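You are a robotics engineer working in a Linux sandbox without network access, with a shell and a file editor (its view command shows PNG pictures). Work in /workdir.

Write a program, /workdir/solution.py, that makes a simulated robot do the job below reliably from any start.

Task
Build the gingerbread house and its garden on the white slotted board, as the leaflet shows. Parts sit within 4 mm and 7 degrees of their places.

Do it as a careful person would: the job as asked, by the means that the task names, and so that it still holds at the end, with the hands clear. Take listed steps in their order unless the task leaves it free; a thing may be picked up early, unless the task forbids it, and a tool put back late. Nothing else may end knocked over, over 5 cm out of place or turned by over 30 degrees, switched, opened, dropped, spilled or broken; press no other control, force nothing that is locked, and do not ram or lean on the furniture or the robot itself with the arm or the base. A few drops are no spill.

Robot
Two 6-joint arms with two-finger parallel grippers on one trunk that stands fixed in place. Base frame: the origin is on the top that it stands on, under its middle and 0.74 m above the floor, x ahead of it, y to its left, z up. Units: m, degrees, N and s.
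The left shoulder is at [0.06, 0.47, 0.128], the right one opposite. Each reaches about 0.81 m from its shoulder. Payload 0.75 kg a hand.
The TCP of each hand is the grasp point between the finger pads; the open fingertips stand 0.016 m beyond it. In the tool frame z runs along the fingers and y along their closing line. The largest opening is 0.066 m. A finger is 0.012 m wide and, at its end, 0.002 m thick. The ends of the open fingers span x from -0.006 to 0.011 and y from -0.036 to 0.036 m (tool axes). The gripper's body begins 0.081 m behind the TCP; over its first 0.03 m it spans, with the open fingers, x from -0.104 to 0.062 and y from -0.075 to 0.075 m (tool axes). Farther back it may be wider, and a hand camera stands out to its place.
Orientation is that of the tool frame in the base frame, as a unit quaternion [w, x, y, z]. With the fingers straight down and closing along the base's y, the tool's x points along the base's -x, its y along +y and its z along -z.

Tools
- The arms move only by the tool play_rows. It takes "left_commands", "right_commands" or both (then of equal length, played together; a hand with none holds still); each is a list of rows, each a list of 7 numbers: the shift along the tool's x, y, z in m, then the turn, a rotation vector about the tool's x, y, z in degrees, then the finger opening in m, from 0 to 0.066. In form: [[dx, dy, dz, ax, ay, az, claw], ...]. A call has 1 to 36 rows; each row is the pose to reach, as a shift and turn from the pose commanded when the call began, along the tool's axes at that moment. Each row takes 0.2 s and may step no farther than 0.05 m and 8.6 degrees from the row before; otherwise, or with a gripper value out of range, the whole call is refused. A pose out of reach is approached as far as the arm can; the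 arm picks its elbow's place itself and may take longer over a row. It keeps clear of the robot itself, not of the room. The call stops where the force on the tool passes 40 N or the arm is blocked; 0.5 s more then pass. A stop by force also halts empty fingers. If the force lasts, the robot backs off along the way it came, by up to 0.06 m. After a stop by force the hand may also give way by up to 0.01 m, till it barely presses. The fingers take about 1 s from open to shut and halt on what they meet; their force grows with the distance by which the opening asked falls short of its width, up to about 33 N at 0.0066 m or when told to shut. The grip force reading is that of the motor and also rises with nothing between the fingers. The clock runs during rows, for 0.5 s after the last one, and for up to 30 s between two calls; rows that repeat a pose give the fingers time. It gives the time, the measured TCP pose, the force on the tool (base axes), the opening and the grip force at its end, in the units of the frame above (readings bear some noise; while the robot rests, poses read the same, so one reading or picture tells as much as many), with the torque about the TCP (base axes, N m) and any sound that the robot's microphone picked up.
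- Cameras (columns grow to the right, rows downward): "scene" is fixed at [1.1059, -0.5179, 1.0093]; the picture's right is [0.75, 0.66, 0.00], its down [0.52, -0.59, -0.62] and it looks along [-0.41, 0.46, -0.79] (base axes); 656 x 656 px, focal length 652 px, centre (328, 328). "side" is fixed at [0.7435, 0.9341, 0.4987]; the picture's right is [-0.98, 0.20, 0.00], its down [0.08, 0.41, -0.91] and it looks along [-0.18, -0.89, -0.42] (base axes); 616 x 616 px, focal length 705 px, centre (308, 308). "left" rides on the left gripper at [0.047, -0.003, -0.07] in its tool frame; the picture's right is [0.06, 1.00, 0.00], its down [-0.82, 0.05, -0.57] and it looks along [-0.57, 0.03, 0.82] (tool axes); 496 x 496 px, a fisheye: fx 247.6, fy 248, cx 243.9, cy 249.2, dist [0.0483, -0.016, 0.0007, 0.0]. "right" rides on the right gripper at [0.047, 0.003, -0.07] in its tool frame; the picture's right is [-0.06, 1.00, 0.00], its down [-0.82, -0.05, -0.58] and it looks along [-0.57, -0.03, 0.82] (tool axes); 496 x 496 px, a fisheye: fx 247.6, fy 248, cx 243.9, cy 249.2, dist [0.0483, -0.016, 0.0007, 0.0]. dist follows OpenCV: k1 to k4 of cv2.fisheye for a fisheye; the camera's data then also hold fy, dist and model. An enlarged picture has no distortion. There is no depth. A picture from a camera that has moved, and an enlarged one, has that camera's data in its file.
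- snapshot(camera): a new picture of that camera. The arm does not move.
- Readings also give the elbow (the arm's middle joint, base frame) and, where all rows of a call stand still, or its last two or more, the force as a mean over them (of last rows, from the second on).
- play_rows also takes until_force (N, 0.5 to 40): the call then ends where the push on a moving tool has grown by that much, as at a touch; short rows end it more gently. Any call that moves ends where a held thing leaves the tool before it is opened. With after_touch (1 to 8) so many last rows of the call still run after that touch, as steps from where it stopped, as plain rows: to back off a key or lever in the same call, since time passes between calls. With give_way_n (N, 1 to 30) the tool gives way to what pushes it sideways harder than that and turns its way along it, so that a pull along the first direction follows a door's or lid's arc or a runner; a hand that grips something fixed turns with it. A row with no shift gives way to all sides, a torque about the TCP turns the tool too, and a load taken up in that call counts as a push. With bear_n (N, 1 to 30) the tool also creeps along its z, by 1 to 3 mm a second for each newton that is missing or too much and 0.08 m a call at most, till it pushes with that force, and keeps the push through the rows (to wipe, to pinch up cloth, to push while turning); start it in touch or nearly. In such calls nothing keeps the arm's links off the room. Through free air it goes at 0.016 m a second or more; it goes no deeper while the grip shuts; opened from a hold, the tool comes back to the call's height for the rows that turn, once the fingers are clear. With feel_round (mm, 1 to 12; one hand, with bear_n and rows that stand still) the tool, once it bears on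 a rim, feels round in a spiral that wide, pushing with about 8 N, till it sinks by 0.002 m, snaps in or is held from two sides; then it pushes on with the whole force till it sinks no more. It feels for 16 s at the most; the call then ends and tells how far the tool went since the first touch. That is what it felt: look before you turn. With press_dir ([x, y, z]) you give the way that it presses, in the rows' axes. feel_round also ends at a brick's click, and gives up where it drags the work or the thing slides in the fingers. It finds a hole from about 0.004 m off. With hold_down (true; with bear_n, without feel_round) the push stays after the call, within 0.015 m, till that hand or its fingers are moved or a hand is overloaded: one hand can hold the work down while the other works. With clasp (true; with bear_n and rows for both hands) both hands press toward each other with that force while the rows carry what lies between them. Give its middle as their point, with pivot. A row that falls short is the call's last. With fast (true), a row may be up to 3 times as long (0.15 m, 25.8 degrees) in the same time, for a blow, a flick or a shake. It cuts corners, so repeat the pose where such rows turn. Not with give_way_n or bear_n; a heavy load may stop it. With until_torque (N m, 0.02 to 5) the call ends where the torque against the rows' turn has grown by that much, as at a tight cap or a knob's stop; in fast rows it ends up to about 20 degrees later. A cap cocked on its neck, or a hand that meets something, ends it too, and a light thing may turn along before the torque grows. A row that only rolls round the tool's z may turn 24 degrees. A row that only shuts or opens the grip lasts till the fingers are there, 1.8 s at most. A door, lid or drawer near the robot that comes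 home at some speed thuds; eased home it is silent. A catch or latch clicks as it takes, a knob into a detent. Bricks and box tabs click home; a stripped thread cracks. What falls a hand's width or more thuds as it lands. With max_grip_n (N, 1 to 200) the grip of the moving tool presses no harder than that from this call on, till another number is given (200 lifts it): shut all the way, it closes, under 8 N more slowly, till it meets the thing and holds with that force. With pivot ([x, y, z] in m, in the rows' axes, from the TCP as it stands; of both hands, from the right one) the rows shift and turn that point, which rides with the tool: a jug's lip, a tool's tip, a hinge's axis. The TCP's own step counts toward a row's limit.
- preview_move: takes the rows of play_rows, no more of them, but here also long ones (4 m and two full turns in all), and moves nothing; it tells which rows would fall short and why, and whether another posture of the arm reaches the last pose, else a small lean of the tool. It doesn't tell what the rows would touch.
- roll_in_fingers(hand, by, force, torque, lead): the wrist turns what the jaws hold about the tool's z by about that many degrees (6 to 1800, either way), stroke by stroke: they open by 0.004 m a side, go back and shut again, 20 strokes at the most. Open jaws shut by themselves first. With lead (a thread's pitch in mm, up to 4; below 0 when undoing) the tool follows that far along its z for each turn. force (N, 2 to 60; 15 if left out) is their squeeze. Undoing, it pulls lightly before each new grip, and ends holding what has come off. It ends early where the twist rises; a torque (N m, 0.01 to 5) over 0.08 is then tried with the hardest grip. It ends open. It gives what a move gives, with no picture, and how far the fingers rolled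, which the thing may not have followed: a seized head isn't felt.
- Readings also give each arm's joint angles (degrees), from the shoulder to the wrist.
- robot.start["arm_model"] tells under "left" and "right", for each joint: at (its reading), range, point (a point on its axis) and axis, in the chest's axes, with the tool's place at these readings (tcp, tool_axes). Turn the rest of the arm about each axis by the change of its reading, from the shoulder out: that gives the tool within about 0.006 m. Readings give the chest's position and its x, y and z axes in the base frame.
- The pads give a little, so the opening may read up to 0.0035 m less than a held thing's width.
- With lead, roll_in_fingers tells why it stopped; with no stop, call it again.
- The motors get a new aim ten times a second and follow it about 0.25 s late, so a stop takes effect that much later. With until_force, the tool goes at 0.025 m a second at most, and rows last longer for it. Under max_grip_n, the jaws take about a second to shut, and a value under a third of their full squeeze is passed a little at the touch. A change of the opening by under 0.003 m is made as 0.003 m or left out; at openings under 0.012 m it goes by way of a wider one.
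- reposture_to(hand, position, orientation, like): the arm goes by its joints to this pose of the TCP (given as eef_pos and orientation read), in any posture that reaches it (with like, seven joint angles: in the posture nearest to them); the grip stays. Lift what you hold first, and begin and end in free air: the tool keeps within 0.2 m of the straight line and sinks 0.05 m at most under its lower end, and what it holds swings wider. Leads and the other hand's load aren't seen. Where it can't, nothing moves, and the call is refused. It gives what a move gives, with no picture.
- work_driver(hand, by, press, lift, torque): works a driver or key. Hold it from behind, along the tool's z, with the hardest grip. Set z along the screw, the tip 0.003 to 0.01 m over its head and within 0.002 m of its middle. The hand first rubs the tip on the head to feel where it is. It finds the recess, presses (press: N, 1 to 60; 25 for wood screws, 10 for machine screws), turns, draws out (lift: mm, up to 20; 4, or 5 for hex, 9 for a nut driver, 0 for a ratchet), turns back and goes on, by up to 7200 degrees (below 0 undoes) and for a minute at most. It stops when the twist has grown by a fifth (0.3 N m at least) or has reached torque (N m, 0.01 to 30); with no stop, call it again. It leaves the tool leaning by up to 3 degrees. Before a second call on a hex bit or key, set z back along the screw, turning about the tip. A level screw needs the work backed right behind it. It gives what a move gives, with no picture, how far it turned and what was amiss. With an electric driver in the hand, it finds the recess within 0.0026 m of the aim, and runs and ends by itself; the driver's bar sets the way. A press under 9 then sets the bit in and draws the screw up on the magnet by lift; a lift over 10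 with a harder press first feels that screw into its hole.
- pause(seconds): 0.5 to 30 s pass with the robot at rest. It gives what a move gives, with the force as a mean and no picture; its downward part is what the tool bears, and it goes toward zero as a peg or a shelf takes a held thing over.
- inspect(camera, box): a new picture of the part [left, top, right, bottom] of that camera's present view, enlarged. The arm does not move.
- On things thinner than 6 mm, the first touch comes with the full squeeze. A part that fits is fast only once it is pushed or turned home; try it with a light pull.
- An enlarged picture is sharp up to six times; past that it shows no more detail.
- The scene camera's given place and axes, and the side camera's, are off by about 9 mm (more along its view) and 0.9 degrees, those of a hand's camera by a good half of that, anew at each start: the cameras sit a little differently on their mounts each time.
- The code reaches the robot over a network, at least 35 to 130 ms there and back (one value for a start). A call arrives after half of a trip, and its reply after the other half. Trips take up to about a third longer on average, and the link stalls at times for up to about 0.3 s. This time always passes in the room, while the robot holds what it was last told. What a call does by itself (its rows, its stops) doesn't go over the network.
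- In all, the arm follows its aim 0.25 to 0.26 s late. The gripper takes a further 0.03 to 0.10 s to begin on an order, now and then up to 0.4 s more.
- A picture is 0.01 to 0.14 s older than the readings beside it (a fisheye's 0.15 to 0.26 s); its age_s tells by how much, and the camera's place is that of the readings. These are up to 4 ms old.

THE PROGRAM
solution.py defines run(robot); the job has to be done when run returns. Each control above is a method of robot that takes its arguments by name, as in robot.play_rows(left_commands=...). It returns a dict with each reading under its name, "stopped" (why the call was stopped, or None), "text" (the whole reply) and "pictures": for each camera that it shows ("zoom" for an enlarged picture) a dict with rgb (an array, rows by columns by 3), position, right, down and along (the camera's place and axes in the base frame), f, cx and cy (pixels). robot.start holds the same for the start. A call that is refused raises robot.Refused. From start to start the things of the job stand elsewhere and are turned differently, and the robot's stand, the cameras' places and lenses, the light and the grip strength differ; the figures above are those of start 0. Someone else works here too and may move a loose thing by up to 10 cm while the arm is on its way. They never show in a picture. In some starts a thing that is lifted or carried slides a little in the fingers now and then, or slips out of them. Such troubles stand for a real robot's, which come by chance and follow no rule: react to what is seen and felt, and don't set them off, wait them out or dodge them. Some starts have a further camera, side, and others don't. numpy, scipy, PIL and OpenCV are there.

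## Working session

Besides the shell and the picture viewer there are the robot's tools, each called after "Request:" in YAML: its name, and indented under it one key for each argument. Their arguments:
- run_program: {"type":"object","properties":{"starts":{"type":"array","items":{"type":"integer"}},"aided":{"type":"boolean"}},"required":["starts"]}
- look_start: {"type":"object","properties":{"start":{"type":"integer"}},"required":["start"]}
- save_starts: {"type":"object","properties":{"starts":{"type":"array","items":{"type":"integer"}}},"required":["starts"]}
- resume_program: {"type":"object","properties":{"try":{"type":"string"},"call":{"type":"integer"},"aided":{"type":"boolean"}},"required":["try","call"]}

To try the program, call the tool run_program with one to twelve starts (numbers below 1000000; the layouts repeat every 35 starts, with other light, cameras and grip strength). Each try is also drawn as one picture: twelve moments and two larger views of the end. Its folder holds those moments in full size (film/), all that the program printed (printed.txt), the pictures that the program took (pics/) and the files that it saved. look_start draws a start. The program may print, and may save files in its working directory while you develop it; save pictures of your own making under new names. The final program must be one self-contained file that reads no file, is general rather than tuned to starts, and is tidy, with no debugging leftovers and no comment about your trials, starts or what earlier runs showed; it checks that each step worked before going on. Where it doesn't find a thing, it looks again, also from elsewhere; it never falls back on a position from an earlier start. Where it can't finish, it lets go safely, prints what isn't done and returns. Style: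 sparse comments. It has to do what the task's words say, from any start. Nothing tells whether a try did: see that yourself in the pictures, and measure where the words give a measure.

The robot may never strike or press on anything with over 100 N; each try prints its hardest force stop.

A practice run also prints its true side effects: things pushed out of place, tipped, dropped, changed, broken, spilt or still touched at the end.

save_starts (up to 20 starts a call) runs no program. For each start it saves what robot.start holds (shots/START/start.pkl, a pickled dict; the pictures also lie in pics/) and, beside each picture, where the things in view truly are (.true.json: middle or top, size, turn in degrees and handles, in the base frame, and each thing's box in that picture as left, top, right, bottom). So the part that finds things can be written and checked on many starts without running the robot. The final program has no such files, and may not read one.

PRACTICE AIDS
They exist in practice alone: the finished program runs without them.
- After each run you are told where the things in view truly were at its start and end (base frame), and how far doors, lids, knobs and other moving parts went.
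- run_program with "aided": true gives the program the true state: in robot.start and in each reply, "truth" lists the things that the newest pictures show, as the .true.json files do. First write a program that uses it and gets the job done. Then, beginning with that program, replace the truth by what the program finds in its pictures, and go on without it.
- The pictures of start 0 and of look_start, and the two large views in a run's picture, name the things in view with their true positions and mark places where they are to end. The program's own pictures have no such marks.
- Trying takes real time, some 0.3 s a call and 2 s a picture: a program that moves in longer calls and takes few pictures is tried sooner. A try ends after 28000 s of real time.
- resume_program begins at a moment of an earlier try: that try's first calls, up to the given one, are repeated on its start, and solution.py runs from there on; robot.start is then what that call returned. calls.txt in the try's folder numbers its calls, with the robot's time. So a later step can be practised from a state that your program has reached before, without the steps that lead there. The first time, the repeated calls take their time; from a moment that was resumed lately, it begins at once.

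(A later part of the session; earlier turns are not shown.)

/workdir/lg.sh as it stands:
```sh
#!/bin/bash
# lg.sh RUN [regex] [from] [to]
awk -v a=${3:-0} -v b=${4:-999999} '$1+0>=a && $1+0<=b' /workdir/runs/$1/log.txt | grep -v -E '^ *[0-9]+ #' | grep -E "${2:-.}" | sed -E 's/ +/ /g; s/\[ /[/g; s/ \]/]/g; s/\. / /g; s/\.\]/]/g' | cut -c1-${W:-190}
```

```bash
cd /workdir && ls && wc -l src/*.py && cat build.py && cat src/i_job.py
```

```text
all.py
armdata.pkl
build.py
colours.npy
cpinfo.py
cps
crop.py
dev.py
e1.py
e2.py
e3.py
e4.py
ed.py
endv.py
feas.py
fric.pkl
geo1
geo2
geo3
handeye.pkl
lagfit.py
lf.sh
lg.sh
lib0.py
log.txt
map.py
mock.py
mont.py
p.py
pics
rect.py
rect2.py
rect3.py
runs
shots
show.py
sim.py
simall.sh
solution.py
src
src_bak1
src_bak2
src_bak3
src_bak4
src_bak5
src_bak6
src_bak7
src_bak8
start0
t1.py
t10.py
t11.py
t12.py
t13.py
t14.py
t15.py
t16.py
t17.py
t18.py
t19.py
t2.py
t20.py
t21.py
t22.py
t23.py
t24.py
t25.py
t26.py
t27.py
t28.py
t29.py
t3.py
t30.py
t31.py
t32.py
t33.py
t34.py
t35.py
t36.py
t37.py
t38.py
t39.py
t4.py
t40.py
t41.py
t42.py
t43.py
t44.py
t45.py
t46.py
t47.py
t48.py
t49.py
t5.py
t50.py
t51.py
t52.py
t53.py
t54.py
t55.py
t6.py
t7.py
t8.py
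t9.py
top.py
truth.py
v
world0.pkl
world10.pkl
world3.pkl
world7.pkl
x1.py
x2.py
x3.py
x4.py
x5.py
x6.py
   345 src/a_geom.py
   360 src/b_vision.py
   144 src/c_find.py
   268 src/d_arm.py
   185 src/e_plan.py
   374 src/f_world.py
   345 src/g_hands.py
   196 src/h_push.py
   292 src/i_job.py
  2509 total
"""build.py [final | tail.py]: writes solution.py"""
import glob,sys,re
src=''.join(open(f).read() for f in sorted(glob.glob('/workdir/src/[a-y]_*.py')))
if sys.argv[1:]==['final']:
    src=''.join(l[4:-5]+'\n' if l.endswith('  #I\n') else l for l in src.splitlines(True) if not l.rstrip().endswith('#D'))
else:
    src+=open('/workdir/src/z_debug.txt').read()
    for f in sys.argv[1:]: src+='\n\n'+open(f).read()
compile(src,'solution.py','exec')
open('/workdir/solution.py','w').write(src)
print(len(src.splitlines()),'lines')


# ---------------------------------------------------------------- the job

# A rack whose middle lies no farther to the side than the arms' feet stays on the table.
OUTERMOST = 520


class Job(Pusher):
    """Goes through the leaflet's steps. Neither arm reaches the whole board, so the board is slid to each in turn."""

    def __init__(self, robot):
        super().__init__(robot)
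        self.built, self.home, self.racks, self.benches, self.berths = {}, {}, {}, {}, {}

    def persist(self, action, *args):
        """Carries an action out; after a trouble it takes stock and tries again."""
        trouble = None
        for self.setbacks in range(7):
            try:
                if trouble:
                    self.recover(trouble)
                return action(*args)
            except (Interrupted, self.robot.Refused, np.linalg.LinAlgError) as error:
                trouble = error
                troubled(self, action, trouble)  #D
        raise Failed(trouble)

    def recover(self, trouble):
        if isinstance(trouble, Missing):
            self.lose(trouble.args[0])
        for arm in self.arms.values():
            if arm.held:
                arm.grip(0)
                if arm.width < 3:
                    self.lose(arm.held)
                    arm.held = None
            self.disengage(arm)
            self.withdraw(arm)
        self.take_stock()
        for arm in self.arms.values():
            if arm.held and isinstance(trouble, Awkward):
                self.stow(arm.held)

    def take_stock(self, closer=()):
        """Finds what has moved, and strikes off the steps whose parts turn up away from their places."""
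        self.audit(closer)
        self.hunt(self.lost)
        board = self.named('board')[0]
        for i, part in list(self.built.items()):
            far, turned = astray(part, board.T @ STEPS[i][1])
            if part in self.things and (far > 7 or turned > rad(15)):
                log('UNBUILT', part.kind, far, np.degrees(turned))  #D
                del self.built[i]
                continue
            if part in self.lost:
                self.regain(part)
            part.parent, part.rel = board, STEPS[i][1]

    def bench(self, arm, rack, steps):
        """The nearest place for the board at which this arm can do these steps with reach to spare."""
        board, leaflet = self.named('board')[0], self.named('leaflet')
        (x0, y0), square = board.T[:2, 3], at(0, 0, 0, 90 * round(yaw_of(board.T) / rad(90)))
        farthest = OUTERMOST - rack.shape.high[1] - 30 - apply(square, board.shape.corners)[:, 1].max()
        best = (np.inf, None)
        for y in arm.side * np.arange(farthest, 100, -20)[::-1]:
            for x in np.arange(min(max(425, x0 - .45 * abs(y - y0)), 555), 560, 5):
                place = shift(x, y) @ square
                way = np.array([blend(board.T, place, k) for k in np.linspace(.3, 1, 8)])
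                if clearance(board.shape, way, leaflet, 20, table=False).min() > 12:
                    break
            T = shift(*18 * unit((place - arm.base)[:2, 3])) @ place
            things, worst = [Body('board', T)] + leaflet + [Body(k, T @ S) for k, S in STEPS], 0
            for i in steps:
                kind, S = STEPS[i]
                costs = grasps(kind)[2]
                stance = Stance(arm, kind, (T @ S)[None], things[:i + 1 + len(leaflet)], SUNK.get(kind, 14) + 25, costs < 4)
                worst = max(worst, choose(costs, stance)[0])
                if worst == np.inf:
                    break
            best = min(best, (min(worst, 99) - abs(y) / 1000, place), key=lambda b: b[0])
            if worst < 5.6:
                break
        log('bench', arm.name, best[0], tw(best[1]))  #D
        return best[1]

    def berth(self, arm, rack):
        """Where the rack leaves room for the board at this arm's bench."""
        edge = (apply(self.benches[arm], SHAPES['board'].corners)[:, 1] * arm.side).max()
        dy = arm.side * max(min(edge + 38 + rack.shape.high[1], OUTERMOST) - arm.side * rack.T[1, 3], 0)
        x = np.clip(465, rack.T[0, 3] - .4 * abs(dy), rack.T[0, 3] + .2 * abs(dy))
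        return at(x, rack.T[1, 3] + dy, 0, np.degrees(yaw_of(rack.T)) * .3)

    def dock(self, arm, bearable=35):
        """Slides the board to this arm's bench. Where no finger can push it the rest of the way, it goes back and comes anew."""
        board, bench, rack = self.named('board')[0], self.benches[arm], self.racks[arm]
        self.slide(rack, self.berths[rack], 25)
        self.slide(board, bench, 15)
        for back in (shift(.3 * (bench - board.T)[0, 3], -130 * arm.side) @ bench, self.benches[self.fellow(arm)]):
            if miss(board.T, bench) > bearable:
                self.slide(board, back, 30)
                self.slide(board, bench, 15)

    def open_steps(self, steps=range(len(STEPS))):
        return [i for i in steps if i not in self.built]

    def sits(self, part, seat):
        far, turned = astray(part, self.named('board')[0].T @ seat)
        if part.kind == 'ridge' and (far > 4 or abs(part.T[2, 0]) > rad(2)):
            return False
        return far < 3 and turned < rad(6) if part.kind == 'roof' else far < 6 and turned < rad(12)

    def scrutinise(self, arm, part, seat):
        """Looks from two sides at a part that is in or near its seat, and tells whether it sits."""
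        before, views, fits = part.T, [], []
        for _ in range(2):
            views += self.peer(arm, part.centre, views, 200)
        views.append(self.zoom(part.centre, 200))
        part.T, part.cov = self.named('board')[0].T @ seat, spread(1.5, 1.5, 2, 1, 1, 1)
        self.loosen(part)
        fit = self.observe(views, part)
        if not fit.sound or fit.share(part) < .4:
            part.T = before
        elif part.kind == 'ridge':
            # A ridge that rides on one gable looks much like one that lies in both, so each case gets a fit of its own.
            for end in (0, 1, -1):
                part.T = self.named('board')[0].T @ seat @ shift(2.5 * end, 0, 3 * abs(end)) @ turn(1, rad(4 * end))
                fit = Fit(views, [part], {part: spread(1.3 + abs(end), .8, .7, 3, .4, .7)}, self.things, spacing=2.).refine()
                fits.append((fit.count([part])[2], part.T))
            part.T = max(fits, key=lambda f: f[0])[1]
            log('RIDGE', *[(round(s), tw(inv(self.named('board')[0].T @ seat) @ T)[[0, 2, 4]]) for s, T in fits])  #D
        return self.sits(part, seat)

    def step(self, arm, steps):
        i = self.open_steps(steps)[0]
        board, rack, (kind, seat) = self.named('board')[0], self.racks[arm], STEPS[i]
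        bearable = 35 if self.setbacks < 3 else 18
        if miss(board.T, self.benches[arm]) > bearable or miss(rack.T, self.berths[rack]) > bearable + 15:
            self.dock(arm, bearable)
        self.give_way(arm)
        if kind == 'chimney' and self.setbacks and not self.scrutinise(arm, self.built[i - 1], STEPS[i - 1][1]):
            del self.built[i - 1]
            return
        if arm.held and arm.held.kind != kind:
            self.stow(arm.held)
        parts = [p for p in self.named(kind) if p not in self.built.values()]
        if not parts:
            raise Interrupted('no %s is to be found' % kind)
        goals = (board.T @ seat)[None]
        part = arm.held or min(parts, key=lambda p: (p.parent is not board, parts[1:] and self.plan(arm, p, goals)[0]))
        if arm.held or astray(part, goals[0])[0] > 12 or not self.scrutinise(arm, part, seat):
            self.fetch(arm, part, board, seat[None])
            self.fit_in(arm, board, seat[None])
            if not (self.scrutinise(arm, part, seat) if kind == 'ridge' else self.sits(part, seat)):
                raise Interrupted('the %s is not in its place' % kind)
        part.parent, part.rel, self.built[i] = board, seat, part
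        checkpoint(self, 'step%d' % i)  #D

    def crept(self, allowed):
        """The roofs that lie farther than this from their seats along the ridge, each with its seat."""
        roofs = [(part, STEPS[i][1]) for i, part in self.built.items() if part.kind == 'roof']
        return [(roof, seat) for roof, seat in roofs if abs((inv(seat) @ roof.rel)[0, 3]) > allowed]

    def centre_roof(self, roof, seat):
        """Brings the fingers together round the knob's proper place, which slides the roof along the ridge."""
        board, (tools, _, costs), plans = roof.parent, grasps('roof'), []
        costs = costs + np.where(np.abs(tools[:, 0, 1]) > .95, self.whim(len(costs)), np.inf)
        others = self.others(roof) + [Body('roof', board.T @ seat)]
        for arm in self.arms.values():
            stance = Stance(arm, 'roof', (board.T @ seat @ shift(z=3))[None], others, 0, costs < np.inf)
            cost, g, j = choose(costs, stance)
            plans.append((cost, arm, inv(board.T) @ stance.poses[j] @ tools[g]))
        cost, arm, tool = min(plans, key=lambda plan: plan[0])
        log('CENTRE', tw(inv(seat) @ roof.rel), arm.name, cost, tw(inv(seat) @ tool @ DOWN)[3:])  #D
        if cost == np.inf:
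            return
        self.give_way(arm)
        self.travel(arm, arm.joints(board.T @ tool @ shift(z=-45)), 44)
        for squeezes in range(4):
            arm.move(board.T @ tool @ shift(z=-30))
            arm.grip(44)
            roof.doubt(2.5, .5, .3, .3, .3, .5)
            if not self.verify([self.glance(arm)], roof).sound:
                raise Interrupted('the roof is not to be seen')
            log('  creep', tw(inv(seat) @ roof.rel))  #D
            if abs((inv(seat) @ roof.rel)[0, 3]) < 1.5 or squeezes == 3:
                break
            for _ in range(3):
                arm.move(board.T @ tool @ shift(z=-14), board.T @ tool)
                _, aside, deeper = apply(inv(board.T @ tool) @ arm.tool.T, PAD) - PAD
                if abs(aside) < .8 and deeper < 2.5:
                    break
            arm.grip(20.5)
            log('  centred', tw(inv(board.T @ tool) @ arm.tool.T), arm.width)  #D
            arm.grip(29)
            roof.rel = seat
        arm.move(board.T @ tool @ shift(z=-45))
        self.withdraw(arm)

    def inspect(self, arm, allowed=2.2):
        """Looks at the work from two sides and from the fixed camera, and centres the roofs if they have crept."""
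        board, views = self.named('board')[0], []
        self.give_way(arm)
        for _ in range(2):
            views += self.peer(arm, apply(board.T, (0, -25, 40)), views)
        self.withdraw(arm)
        self.take_stock(views)
        roofs = [part for part in self.built.values() if part.kind == 'roof']
        for roof in roofs:
            roof.cov = spread(4, .5, .3, .3, .3, .5)
        self.observe(views + [self.zoom(apply(board.T @ HOUSE, 90 * UP), 200)], *roofs)
        log('ROOFS', [tw(inv(seat) @ roof.rel)[:3] for roof, seat in self.crept(-1)])  #D
        for roof, seat in self.crept(allowed):
            self.centre_roof(roof, seat)

    def build(self, arm, steps):
        self.persist(self.dock, arm)
        if steps is GARDEN:
            self.lanes = []
            self.persist(self.inspect, arm)
        checkpoint(self, 'bench_' + arm.name)  #D
        for _ in range(2 * len(steps)):
            if not self.open_steps(steps):
                return
            self.persist(self.step, arm, steps)
            if not self.open_steps(steps):
                self.persist(self.inspect, arm)
        raise Failed('parts do not stay in their places')

    def make_room(self):
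        """Chooses a bench for each arm, and slides the racks aside."""
        right, left = self.arms['right'], self.arms['left']
        board, house, garden = [self.named(k)[0] for k in BASES]
        self.racks = {left: garden, right: house}
        self.benches = {right: self.bench(right, house, BUILDING), left: self.bench(left, garden, GARDEN)}
        self.berths = {rack: self.berth(arm, rack) for arm, rack in self.racks.items()}
        ways = [(rack, rack.T, T) for rack, T in self.berths.items()]
        ways += [(board, T, self.benches[right]) for T in (board.T, self.benches[left])]
        self.lanes = [Body(base.kind, blend(start, end, k)) for base, start, end in ways for k in (0, .25, .5, .75, 1)]
        for rack, T in self.berths.items():
            self.persist(self.slide, rack, T, 22)

    def put_back(self):
        for base in [self.named(k)[0] for k in BASES]:
            turned = wrap(yaw_of(base.T) - yaw_of(self.home[base]))
            self.persist(self.slide, base, self.home[base] @ turn(2, np.clip(turned, -rad(8), rad(8))), 25)
        for arm in self.arms.values():
            self.persist(self.withdraw, arm)

    def work(self):
        if not self.things:  #D
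            self.survey()  #I
            self.home = {b: b.T for b in self.named(*BASES)}  #I
            checkpoint(self, 'survey')  #D
        for _ in range(3):
            if _ or not self.benches:  #D
                self.make_room()  #I
            if self.open_steps(BUILDING):
                self.build(self.arms['right'], BUILDING)
            self.build(self.arms['left'], GARDEN)
            checkpoint(self, 'built')  #D
            self.put_back()
            self.persist(self.inspect, self.arms['left'], 2.6)
            log('DONE', self.open_steps(), [round(float(miss(b.T, self.home[b]))) for b in self.home])  #D
            if not self.open_steps() and not self.crept(3):
                return

    def wind_up(self):
        """Puts down what is held, and leaves the table as orderly as it can."""
        for arm in self.arms.values():
            with contextlib.suppress(Failed):
                if arm.held:
                    self.persist(lambda: arm.held and self.stow(arm.held))
                self.persist(self.withdraw, arm)
        with contextlib.suppress(Failed):
            if self.home:
                self.put_back()

    def report(self):
        undone = [STEPS[i][0] for i in self.open_steps()] + ['centring a roof' for _ in self.crept(4)]
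        undone += ['putting the %s back' % b.kind for b, T in self.home.items() if apart(b.T, T)[0] > 45 or apart(b.T, T)[1] > rad(27)]
        print('Not done: ' + ', '.join(undone) if undone else 'The house and its garden are built.')


def run(robot):
    job = Job(robot)
    try:
        job.work()
    except (Failed, Interrupted) as reason:
        print('Stopped because %s.' % reason)
        job.wind_up()
    job.report()
```

```bash
cd /workdir && cat src/g_hands.py
```

```text
# ---------------------------------------------------------------- picking and placing

# How far a part sinks into its place from the first touch.
SUNK = {'roof': 6, 'ridge': 26, 'chimney': 13, 'pointed tree': 70}


class Hands(World):
    """Picks things up and fits them."""

    def plan(self, arm, part, goals, extra=0., care=1.):
        """The best way to one of these goals: its cost, the tool's pose on the part, the width gripped, and the goal."""
        tools, widths, costs = grasps(part.kind)
        turns, here = symmetries(part.kind), Stance(arm, part.kind, part.T[None], self.things)
        there = Stance(arm, part.kind, goals, self.others(part), SUNK.get(part.kind, 14) + 25, np.isfinite(here.cost.min(1)))
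        there.cost += np.repeat(np.broadcast_to(extra, len(goals)), len(turns))
        cost, g, i, j = choose(care * costs + self.whim(len(costs)), here, there)
        return cost, turns[i] @ tools[g], widths[g], there.poses[j] @ inv(turns[i])

    def resting_places(self, arm, part):
        """Poses in which the part would lie still on the table, clear of everything and of the ways of the bases."""
        others = self.others(part) + self.lanes
        grid = np.array([(x, y * arm.side, 10) for x in range(230, 601, 10) for y in range(0, 521, 10)], float)
        free = np.min([b.distance(grid) for b in others], 0)
        merit = np.minimum(free, 65) - .4 * np.maximum(np.abs(norm((grid - arm.base[:3, 3])[:, :2], axis=1) - 390) - 120, 0)
        merit -= .02 * norm(grid - part.centre, axis=1)
        if part.kind in LOLLIPOPS:
            attitudes = [turn(1, rad(80.3))]
        else:
            attitudes = rests(part.kind)[:3 if part.kind == 'chimney' else 1]
        poses = []
        for _ in range(4):
            spot = grid[merit.argmax()]
            merit[norm(grid - spot, axis=1) < 60] = -np.inf
            for R, yaw in itertools.product(attitudes, range(0, 360, 30)):
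                T = at(*spot[:2], 0, yaw) @ R @ shift(*-part.shape.centre)
                poses.append(shift(z=-apply(T, part.shape.corners)[:, 2].min()) @ T)
        poses = np.array(poses)
        return poses[clearance(part.shape, poses, others, 20, table=False) > 16]

    def detour(self, arm, part, goals=None):
        """Plans to put the part down where it can be taken anew, and adds the cost of going on to the goals from there."""
        others, costs, best = self.others(part), grasps(part.kind)[2], (np.inf,)
        stations = [(self.table, self.resting_places(arm, part), .3, 0)] if part.kind not in TAB else []
        if goals is not None:
            onward = costs + Stance(arm, part.kind, goals, others).by_grasp()
            stations += [(rack, np.array(self.seats(rack, part.kind)), 1, 3) for rack in self.named(*RACK_SEATS)]
        for base, seats, care, toll in stations:
            if len(seats):
                again = Stance(arm, part.kind, base.T @ seats, others, wanted=costs < 6)
                rest = 25 + again.by_pose(costs, len(seats))
                if goals is not None:
                    rest = np.minimum(rest, again.by_pose(onward, len(seats)))
                best = min(best, (*self.plan(arm, part, base.T @ seats, rest + toll, care), base), key=lambda b: b[0])
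        return best

    def set_aside(self, arm, part, plan):
        log('ASIDE', part.kind, plan[0], *plan[1:] and (plan[4].kind, apply(plan[3], part.shape.centre), 'tilt', np.degrees(np.arccos(-plan[1][2, 2])), apply(plan[1], PAD)))  #D
        if plan[0] == np.inf:
            raise Interrupted('the %s cannot be set aside' % part.kind)
        _, tool, width, pose, base = plan
        self.pick(arm, part, tool, width)
        (self.lay if base is self.table else self.fit_in)(arm, base, (inv(base.T) @ pose)[None])

    def fetch(self, arm, part, base, seats):
        """Takes the part so that it can go to one of these seats on the base, after putting it down elsewhere if need be."""
        for toll in (1, 4, 9, np.inf):
            if arm.held is part:
                return
            cost, tool, width, _ = self.plan(arm, part, base.T @ seats)
            detour = self.detour(arm, part, base.T @ seats) if cost > 6 + toll else (np.inf,)
            log('FETCH', part.kind, cost, detour[0], apply(tool, PAD), 'tilt', np.degrees(np.arccos(-tool[2, 2])))  #D
            if detour[0] + toll < cost:
                self.set_aside(arm, part, detour)
            elif cost < np.inf:
                return self.pick(arm, part, tool, width)
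            else:
                break
        raise Interrupted('the %s cannot be brought to its place' % part.kind)

    def destination(self, arm, base, seats):
        """The seat, with the part turned one way or another, that suits best as the part sits in the hand."""
        part = arm.held
        seats = (seats[:, None] @ symmetries(part.kind)).reshape(-1, 4, 4)
        T = base.T @ seats @ inv(part.rel)
        q = arm.joints(np.stack([T, T @ shift(z=-18), T @ shift(z=-45), shift(z=SUNK.get(part.kind, 14) + 25) @ T], 1))
        cost = strain(q, rad(3)).max(1) + 20 * (np.ptp(q[..., 5], axis=1) > 3) + .4 * norm(q[:, 0] - arm.q, axis=1)
        best = np.argsort(cost)[:min(30, np.isfinite(cost).sum())]
        if len(best):
            free = room(arm, q[best, :3].reshape(-1, 6), self.others(part), gape(arm.width), 9).reshape(-1, 3).min(1)
            cost = cost[best] + np.where(free < (.5 if part.kind in SUNK else -2.5), np.inf, ((9 - free) / 3.5) ** 2)
            if cost.min() < np.inf:
                return seats[best[cost.argmin()]]
        raise Awkward('the %s sits badly in the hand' % part.kind)

    def pick(self, arm, part, tool, width):
        back = max(0, tool[:3, 2] @ tool[:3, 3] - (part.shape.corners @ tool[:3, 2]).min()) + 30
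        back = next(b for b in (back, .7 * back, 25) if b == 25 or np.isfinite(strain(arm.joints(part.T @ tool @ shift(z=-b - 20)))))
        self.travel(arm, arm.joints(part.T @ tool @ shift(z=-back - 20)), gape(width))
        arm.move(part.T @ tool @ shift(z=-back))
        self.loosen(part)
        expected, fit = part.T, self.verify([self.glance(arm)], part)
        if not fit.sound or fit.share(part) < max(.55 * bool(part.shape.ball) - .08 * self.setbacks, .3):
            raise Missing(part)
        far, turned = apart(expected @ tool, part.T @ tool)
        if (far > 12 or turned > rad(12)) and room(arm, arm.joints(part.T @ tool)[None], self.things, gape(width), 3)[0] < 0:
            raise Interrupted('the %s has moved' % part.kind)
        for _ in range(3):
            arm.move(part.T @ tool @ shift(z=-14), part.T @ tool)
            if norm(apply(arm.tool.T, PAD) - apply(part.T @ tool, PAD)) < 2.2:
                break
            log('  again', tw(inv(part.T @ tool) @ arm.tool.T))  #D
        arm.grip(0)
        log('  gripped', arm.width, arm.reply[arm.name + '_grasp_force'], tw(inv(part.T @ tool) @ arm.tool.T))  #D
        if not .8 * width - 2.5 < arm.width < width + 4:
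            arm.grip(gape(width))
            arm.move(arm.tool.T @ shift(z=-back))
            raise Missing(part)
        error = to_twist(shift(*-PAD) @ inv(arm.tool.T) @ part.T @ tool @ shift(*PAD))
        part.parent, part.rel = arm.tool, about(PAD, from_twist(error * [1, 0, 1, 0, 1, 0])) @ inv(tool)
        arm.held, part.cov = part, np.zeros((6, 6))
        arm.carry(shift(z=36) @ part.T)

    def measure(self, arm):
        """Finds how the held part sits in the hand."""
        part = arm.held
        part.doubt(*(1.5, .2, 1.5, 3, 5, 3) if part.shape.ball else (2, .2, 2.5, .7, 3, .7), frame=arm.tool.T @ shift(*PAD))
        fit = self.verify([self.glance(arm), self.zoom(part.centre, 170)], part)
        if not fit.sound:
            raise Interrupted('the pictures do not show what is expected')
        if part.kind == 'chimney':
            self.tell_sides(part, fit.views)
        return fit

    def display(self, arm):
        """Lifts and turns the held part so that the fixed camera sees it well."""
        part, choices = arm.held, [(0, raised(arm, arm.q, 70))]
        poses = [shift(z=z) @ about(part.centre, turn(2, rad(a))) @ arm.tool.T for z in (70, 110) for a in range(-90, 91, 30)]
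        for q in arm.joints(np.array(poses)):
            if np.isfinite(strain(q)) and room(arm, q[None], self.others(part), arm.width, 12, part)[0] > 10:
                arm.tool.T = arm.poses(q)[2]
                facing = abs(part.T[:3, 1] @ unit(self.scene.T[:3, 3] - part.centre)) if part.kind in TAB else 1
                shown = len(self.whole.edges(part, self.things + arm.fingers + arm.palm, .5))
                choices.append((shown * (min(facing, .4) + .2) / (4 + strain(q) + norm(q - arm.q)), q))
        arm.locate(arm.q)
        self.travel(arm, max(choices, key=lambda c: c[0])[1])

    def hover(self, arm, pose, exact=True):
        """Brings the held part to a pose and measures how it sits in the hand; tells if that is as expected."""
        def approach():
            above = arm.joints(shift(z=22) @ pose() @ inv(part.rel))
            if apart(part.T, pose())[0] > 45 or apart(part.T, pose())[1] > rad(25):
                self.travel(arm, above if np.isfinite(strain(above)) else raised(arm, arm.joints(pose() @ inv(part.rel)), 22))
            arm.carry(pose())

        def as_expected():
            far, turned = apart(expected, part.rel)
            return far < 7 and turned < rad(9) if exact else far < 12 and turned < rad(25)

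        part, expected = arm.held, arm.held.rel
        approach()
        fit = self.measure(arm)
        confirmed = fit.seen(part, views=fit.views[1:]) > 40 and fit.share(part, views=fit.views[1:]) > .4
        if fit.share(part) > .3 and (confirmed or apart(expected, part.rel)[0] < 3.5 or not exact):
            return as_expected()
        log('  display', apart(expected, part.rel)[0], fit.seen(part, views=fit.views[1:]), fit.share(part, views=fit.views[1:]))  #D
        part.rel = expected
        self.display(arm)
        if self.measure(arm).share(part) < .3:
            raise Awkward('the %s is not to be made out in the hand' % part.kind)
        if not as_expected():
            return False
        approach()
        return self.verify([self.glance(arm)]).sound

    def release(self, arm, parent, seat=None):
        """Lets go, backs off, and looks how the part has come to rest."""
        part = arm.held
        arm.relax()
        part.attach(parent)
        arm.held = None
        arm.grip(gape(arm.width))
        arm.move(arm.tool.T @ shift(z=-18), arm.tool.T @ shift(z=-45))
        if seat is None:
            part.doubt(2, 2, 2, 2, 2, 2)
        else:
            part.rel, part.cov = seat, spread(.5, .5, 1.5, 0, 0, 0)
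            self.loosen(part)
        fit = self.observe([self.glance(arm), self.zoom(part.centre, 200)], part)
        if fit.sound and fit.seen(part) > 20 and fit.share(part) < .25:
            raise Missing(part)

    def lay(self, arm, base, seats):
        """Sets the held part down on the table or on top of a base."""
        def pose(height):
            return shift(z=height) @ base.T @ seat

        part = arm.held
        for _ in range(4):
            try:
                seat = self.destination(arm, base, seats)
            except Awkward:
                base, seats = self.table, self.resting_places(arm, part)
                seat = self.destination(arm, base, seats)
            if self.hover(arm, lambda: pose(14), exact=False):
                break
        else:
            raise Awkward('the %s does not stay still in the hand' % part.kind)
        arm.carry(pose(3), pace=5)
        arm.carry(pose(-2), pace=3, touching=True)
        self.release(arm, None)
        self.lodge(part)

    def slot_in(self, arm, base, seat, attempt):
        """Lowers one corner of the tab, slides it across until it drops into the slot, then brings the rest in."""
        part, half, depth = arm.held, TAB[arm.held.kind], base.shape.high[2] - seat[2, 3]
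        lean, wide = min(rad(9), 3.5 / half), min(attempt, 2)

        def pose(inset, aside, height, k=1.):
            corner = shift(end * (half - inset), side * aside, depth + height)
            return base.T @ seat @ corner @ turn(1, end * lean * k) @ shift(-end * half)

        def corner():
            return apply(inv(base.T @ seat) @ part.T, (end * half, 0, 0)) - (end * half, 0, depth)

        ways, outward = [], np.sign(((base.T @ seat)[:3, 3] - arm.base[:3, 3]) @ (base.T @ seat)[:3, :3])
        for end, side in itertools.product((1, -1), repeat=2):
            q = arm.joints(np.array([pose(3, 10, 14), pose(3, 5, -5), pose(3, -5, -5)]) @ inv(part.rel))
            free = room(arm, q[:1], self.others(part), arm.width, 8, part)[0]
            cost = strain(q).max() + ((8 - free) / 3) ** 2 - .2 * end * outward[0] + .1 * side * outward[1]
            ways.append((cost, end, side))
        ways = [way for way in sorted(ways) if way[0] <= min(ways)[0] + 4]
        _, end, side = ways[attempt % len(ways)]
        if not self.hover(arm, lambda: pose(3, 10, 14)):
            return False
        arm.carry(pose(3 + wide, 2.5 + wide, 7), pose(3 + wide, 2.5 + wide, 2.5), pace=5)
        log('  above', corner(), end, side)  #D
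        sweep = [pose(3 + wide, 2.5 + wide, -4), pose(3 + wide, -4 - wide, -5)] + [pose(3, 5 + wide, -7)] * (attempt > 0)
        arm.carry(*sweep, pose(3, 0, -7.5), pose(-3, 0, -10), pace=1.6, touching=True)
        log('  swept', corner(), arm.reply[arm.name + '_wrist_force'])  #D
        aside = corner()[1] * side
        if -6.5 < corner()[2] < -2.7:
            arm.carry(pose(-4.5, aside, -8, .35), pose(2, aside, -9.5, .2), pose(-2, aside, -11, .15), pace=2, touching=True)
            log('  rocked', corner(), arm.reply[arm.name + '_wrist_force'])  #D
        if corner()[2] < -5:
            arm.carry(pose(-2, aside, -depth, 0), pose(0, aside, -depth - 7, 0), pace=4, touching=True)
            log('  pressed', corner(), arm.reply[arm.name + '_wrist_force'])  #D
            if corner()[2] < 3.5 - depth:
                return True
        arm.relax()
        arm.carry(shift(z=12 - corner()[2]) @ part.T)
        return False

    def sink_in(self, arm, base, seat, attempt):
        """Lowers the part straight into a place whose chamfers guide it, trying a little aside if it catches."""
        part = arm.held
        sunk = SUNK.get(part.kind, BOARD_TOP - FLOOR) if base.kind == 'board' else 17

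        def pose(height, x=0., y=0.):
            return base.T @ seat @ shift(x, y, height)

        def place():
            return (inv(base.T @ seat) @ part.T)[:3, 3]

        def wiggle(height):
            if part.kind == 'ridge':
                # A gable may lean outward, and has to be fetched with the notch.
                for end in (1, -1, 1, -1):
                    arm.carry(pose(height, 4.5 * end), pace=2.5, touching=True, force=3 * end * pose(0)[:3, 0])
                    log('  fetched', place(), arm.reply[arm.name + '_wrist_force'])  #D
            else:
                wide, deep = (4.5, 2) if part.kind == 'chimney' else (3, 3)
                ring = [pose(height, wide * np.cos(a), deep * np.sin(a)) for a in np.arange(0, 9, .785)]
                arm.carry(pose(height), *ring, pace=2.5, touching=True)

        def press():
            while True:
                x, y, z = place()
                depth = z - 15 if z > 13 else -4
                arm.carry(pose(depth, x / 2, y / 2), pace=5, touching=True)
                log('  pressed', depth, place(), arm.reply[arm.name + '_wrist_force'])  #D
                caught = place()[2]
                if (depth + 8 if z > 13 else .3) < caught < min(sunk - 5, 12):
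                    wiggle(caught - 3)
                    arm.carry(pose(caught - 3), pose(depth), pace=2.5, touching=True)
                    log('  wiggled', place(), arm.reply[arm.name + '_wrist_force'])  #D
                if z <= 13 or place()[2] > depth + 8:
                    return place()[2] < min(1.5 + .7 * attempt, 4)

        if not self.hover(arm, lambda: pose(sunk + (20 if part.shape.ball else 12))):
            return False
        for tap, aside in enumerate((0, .9, 1.3), 3 * attempt):
            aim = aside * np.array([np.cos(2.4 * tap), np.sin(2.4 * tap)])
            for _ in range(3):
                arm.carry(pose(sunk + 8, *aim), pose(sunk + 3, *aim), pace=4)
                log('  above', aim, place(), tw(inv(base.T @ seat) @ part.T)[3:])  #D
                if norm(place()[:2] - aim) < 1.2:
                    break
            arm.carry(pose(sunk - 6, *aim), pace=2.5, touching=True)
            log('  touched', place(), arm.reply[arm.name + '_wrist_force'])  #D
            if place()[2] < sunk - 3.5:
                if press():
                    return True
                break
        arm.relax()
        arm.carry(shift(z=sunk + 10 - place()[2]) @ part.T)
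        return False

    def roof_on(self, arm, base, seat, attempt):
        """Lays the roof on the gables a little too high, and slides it down to their lugs."""
        part, uphill, along, touch = arm.held, np.sign(seat[2, 1]), 0., 0.

        def pose(up, height):
            return base.T @ seat @ shift(along, uphill * up, touch + height)

        if not self.hover(arm, lambda: pose(5, 20)):
            return False
        for _ in range(3):
            arm.carry(pose(3.5, 9), pose(3.5, 4), pace=5)
            log('  above', tw(inv(base.T @ seat) @ part.T), uphill)  #D
            arm.carry(pose(3.5, -1.5), pose(-1.5, -2), pace=2, touching=True)
            log('  laid', tw(inv(base.T @ seat) @ part.T), arm.reply[arm.name + '_wrist_force'])  #D
            off = (inv(base.T @ seat) @ part.T)[:3, 3]
            if abs(off[0]) < 1.3 + .2 * attempt and norm(off) < 4.5:
                return True
            if 1 < off[2] - touch and off[2] < 3.5:
                touch = off[2]
            else:
                along -= .6 * off[0]
            arm.carry(part.T @ shift(0, uphill * 3, 6), pace=5)
        return False

    def fit_in(self, arm, base, seats):
        """Puts the held part into one of these seats and lets go."""
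        part = arm.held
        slotted = part.kind in TAB and (part.kind not in SUNK or base.kind != 'board')
        way = self.slot_in if slotted else self.roof_on if part.kind == 'roof' else self.sink_in
        for attempt in range(6):
            seat = self.destination(arm, base, seats)
            if way(arm, base, seat, attempt):
                self.release(arm, base, None if part.kind == 'roof' else seat)
                log('RESULT', part.kind, tw(inv(seat) @ part.rel), attempt)  #D
                return
        raise Awkward('the %s does not go in' % part.kind)
```

```bash
cd /workdir && ls runs | tail -12 && W=200 ./lg.sh 026_start242 'RIDGE|fetched|wiggled|pressed|RESULT|TROUBLE|ROOFS|DONE|touched' | head -60; cat t55.py; cat ed.py
```

```text
024_start210
024_start238
025_start211
025_start212
025_start213
025_start214
025_start241
025_start242
025_start244
025_start245
025_start273
026_start242
 788 TROUBLE step Awkward('the chimney does not go in') call 393 at ['step']
 828 RIDGE (112, array([-0.9, 0.1, -0.4])) (79, array([1.6, 2.8, 3.8])) (221, array([-3.4, 1.7, -3.9]))
 839 RIDGE (181, array([0.1, 0.3, -0.1])) (108, array([1.8, 3.9, 4.1])) (244, array([-3.1, 2.3, -3.6]))
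 859 touched [-0.46 -0.02 20.23] [1.3, 0.1, 2.8]
 861 pressed 5.23 [-0.36 -0.82 3.61] [2.7, 0.4, 1.9]
 863 pressed -4 [-0.75 0.39 -1.71] [5.9, 1.7, 9.6]
 869 RESULT ridge [-0.4 -0 0.4 -0.1 1.9 0.5] 0
 878 RIDGE (238, array([0.2, 0.8, 0.6])) (251, array([1.9, 1.9, 3.4])) (111, array([-2.6, 3 , -4.1]))
 878 TROUBLE step Interrupted('the ridge is not in its place') call 443 at ['step']
 896 RIDGE (245, array([0.3, 1.3, 0.8])) (200, array([2.3, 1.7, 3.8])) (94, array([-2 , 3.5, -3.9]))
 917 touched [0.53 0.05 5.62] [2.2, 1.4, 2.3]
 920 pressed -4 [-0.87 1.84 0.83] [5.7, 1.6, 10.8]
 928 wiggled [-1.07 0.62 -0.79] [10.9, 3.2, 2.8]
 933 RESULT chimney [-0.6 1.3 0.6 2.4 -2.3 0.8] 0
 953 ROOFS [array([0.3, 1.2, -0.3]), array([-0.6, 0.5, -0])]
from dev import *
import re
cases=[('026_start242',n) for n in (7,10,16,21,30)]
for d in sorted(glob.glob('runs/02[45]_*')):
    L=[l for l in open(d+'/log.txt') if not re.match(r' *\d+ #',l)]
    cases+=[(d[5:],int(L[i-1].split()[-1])) for i,l in enumerate(L) if 'ROOFS' in l][:1]
cases+=[('021_start193',None),('025_start242',60),('024_start209',None),('020_start195',None),('025_start244',None)]
for d,n in cases[int(sys.argv[1])::2]:
    if n is None:
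        L=[l for l in open('runs/'+d+'/log.txt') if not re.match(r' *\d+ #',l)]; n=[int(L[i-1].split()[-1]) for i,l in enumerate(L) if 'RESULT ridge' in l][0]
    V,B,A,r=rec(d,n); board=[b for b in B if b.kind=='board'][0]; ridge=[b for b in B if b.kind=='ridge'][0]
    seat=board.T@STEPS[7][1]; res=[]
    for sz,st,h in ((.7,.4,3),(.3,.15,3),(.5,.2,2.5)):
        out=[]
        for t in (0,1,-1):
            best=0
            for x in ((0,) if t==0 else (0,3)):
                ridge.T=seat@shift(x*t,0,h*abs(t))@turn(1,rad(h*1.27*t))
                f=Fit(V,[ridge],{ridge:spread(1.3,.8,sz,3,st,.7)},B,spacing=2.).refine()
                best=max(best,f.count([ridge])[2])
            out.append(best)
        res.append('%.2f'%(max(out[1:])/out[0]))
    ridge.T=seat@shift(0,0,1.5); f=Fit(V,[ridge],{ridge:spread(2,.8,1.5,3,2,.7)},B,spacing=2.).refine().refine()
    print(d,n,len(V),*res,tw(inv(seat)@ridge.T)[[0,2,4]],flush=True)
def _p(p): return '/workdir/'+(p if '.' in p else 'src/%s.py'%p)
def sub(p,*pairs):
    p=_p(p); s=open(p).read()
    for a,b in zip(pairs[::2],pairs[1::2]):
        assert s.count(a)==1,(p,a,s.count(a)); s=s.replace(a,b)
    open(p,'w').write(s)
def between(p,a,b,new):
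    p=_p(p); s=open(p).read(); assert s.count(a)==1,(a,s.count(a)); i=s.index(a); j=s.index(b,i+1) if b else len(s)
    open(p,'w').write(s[:i]+new+s[j:])
```

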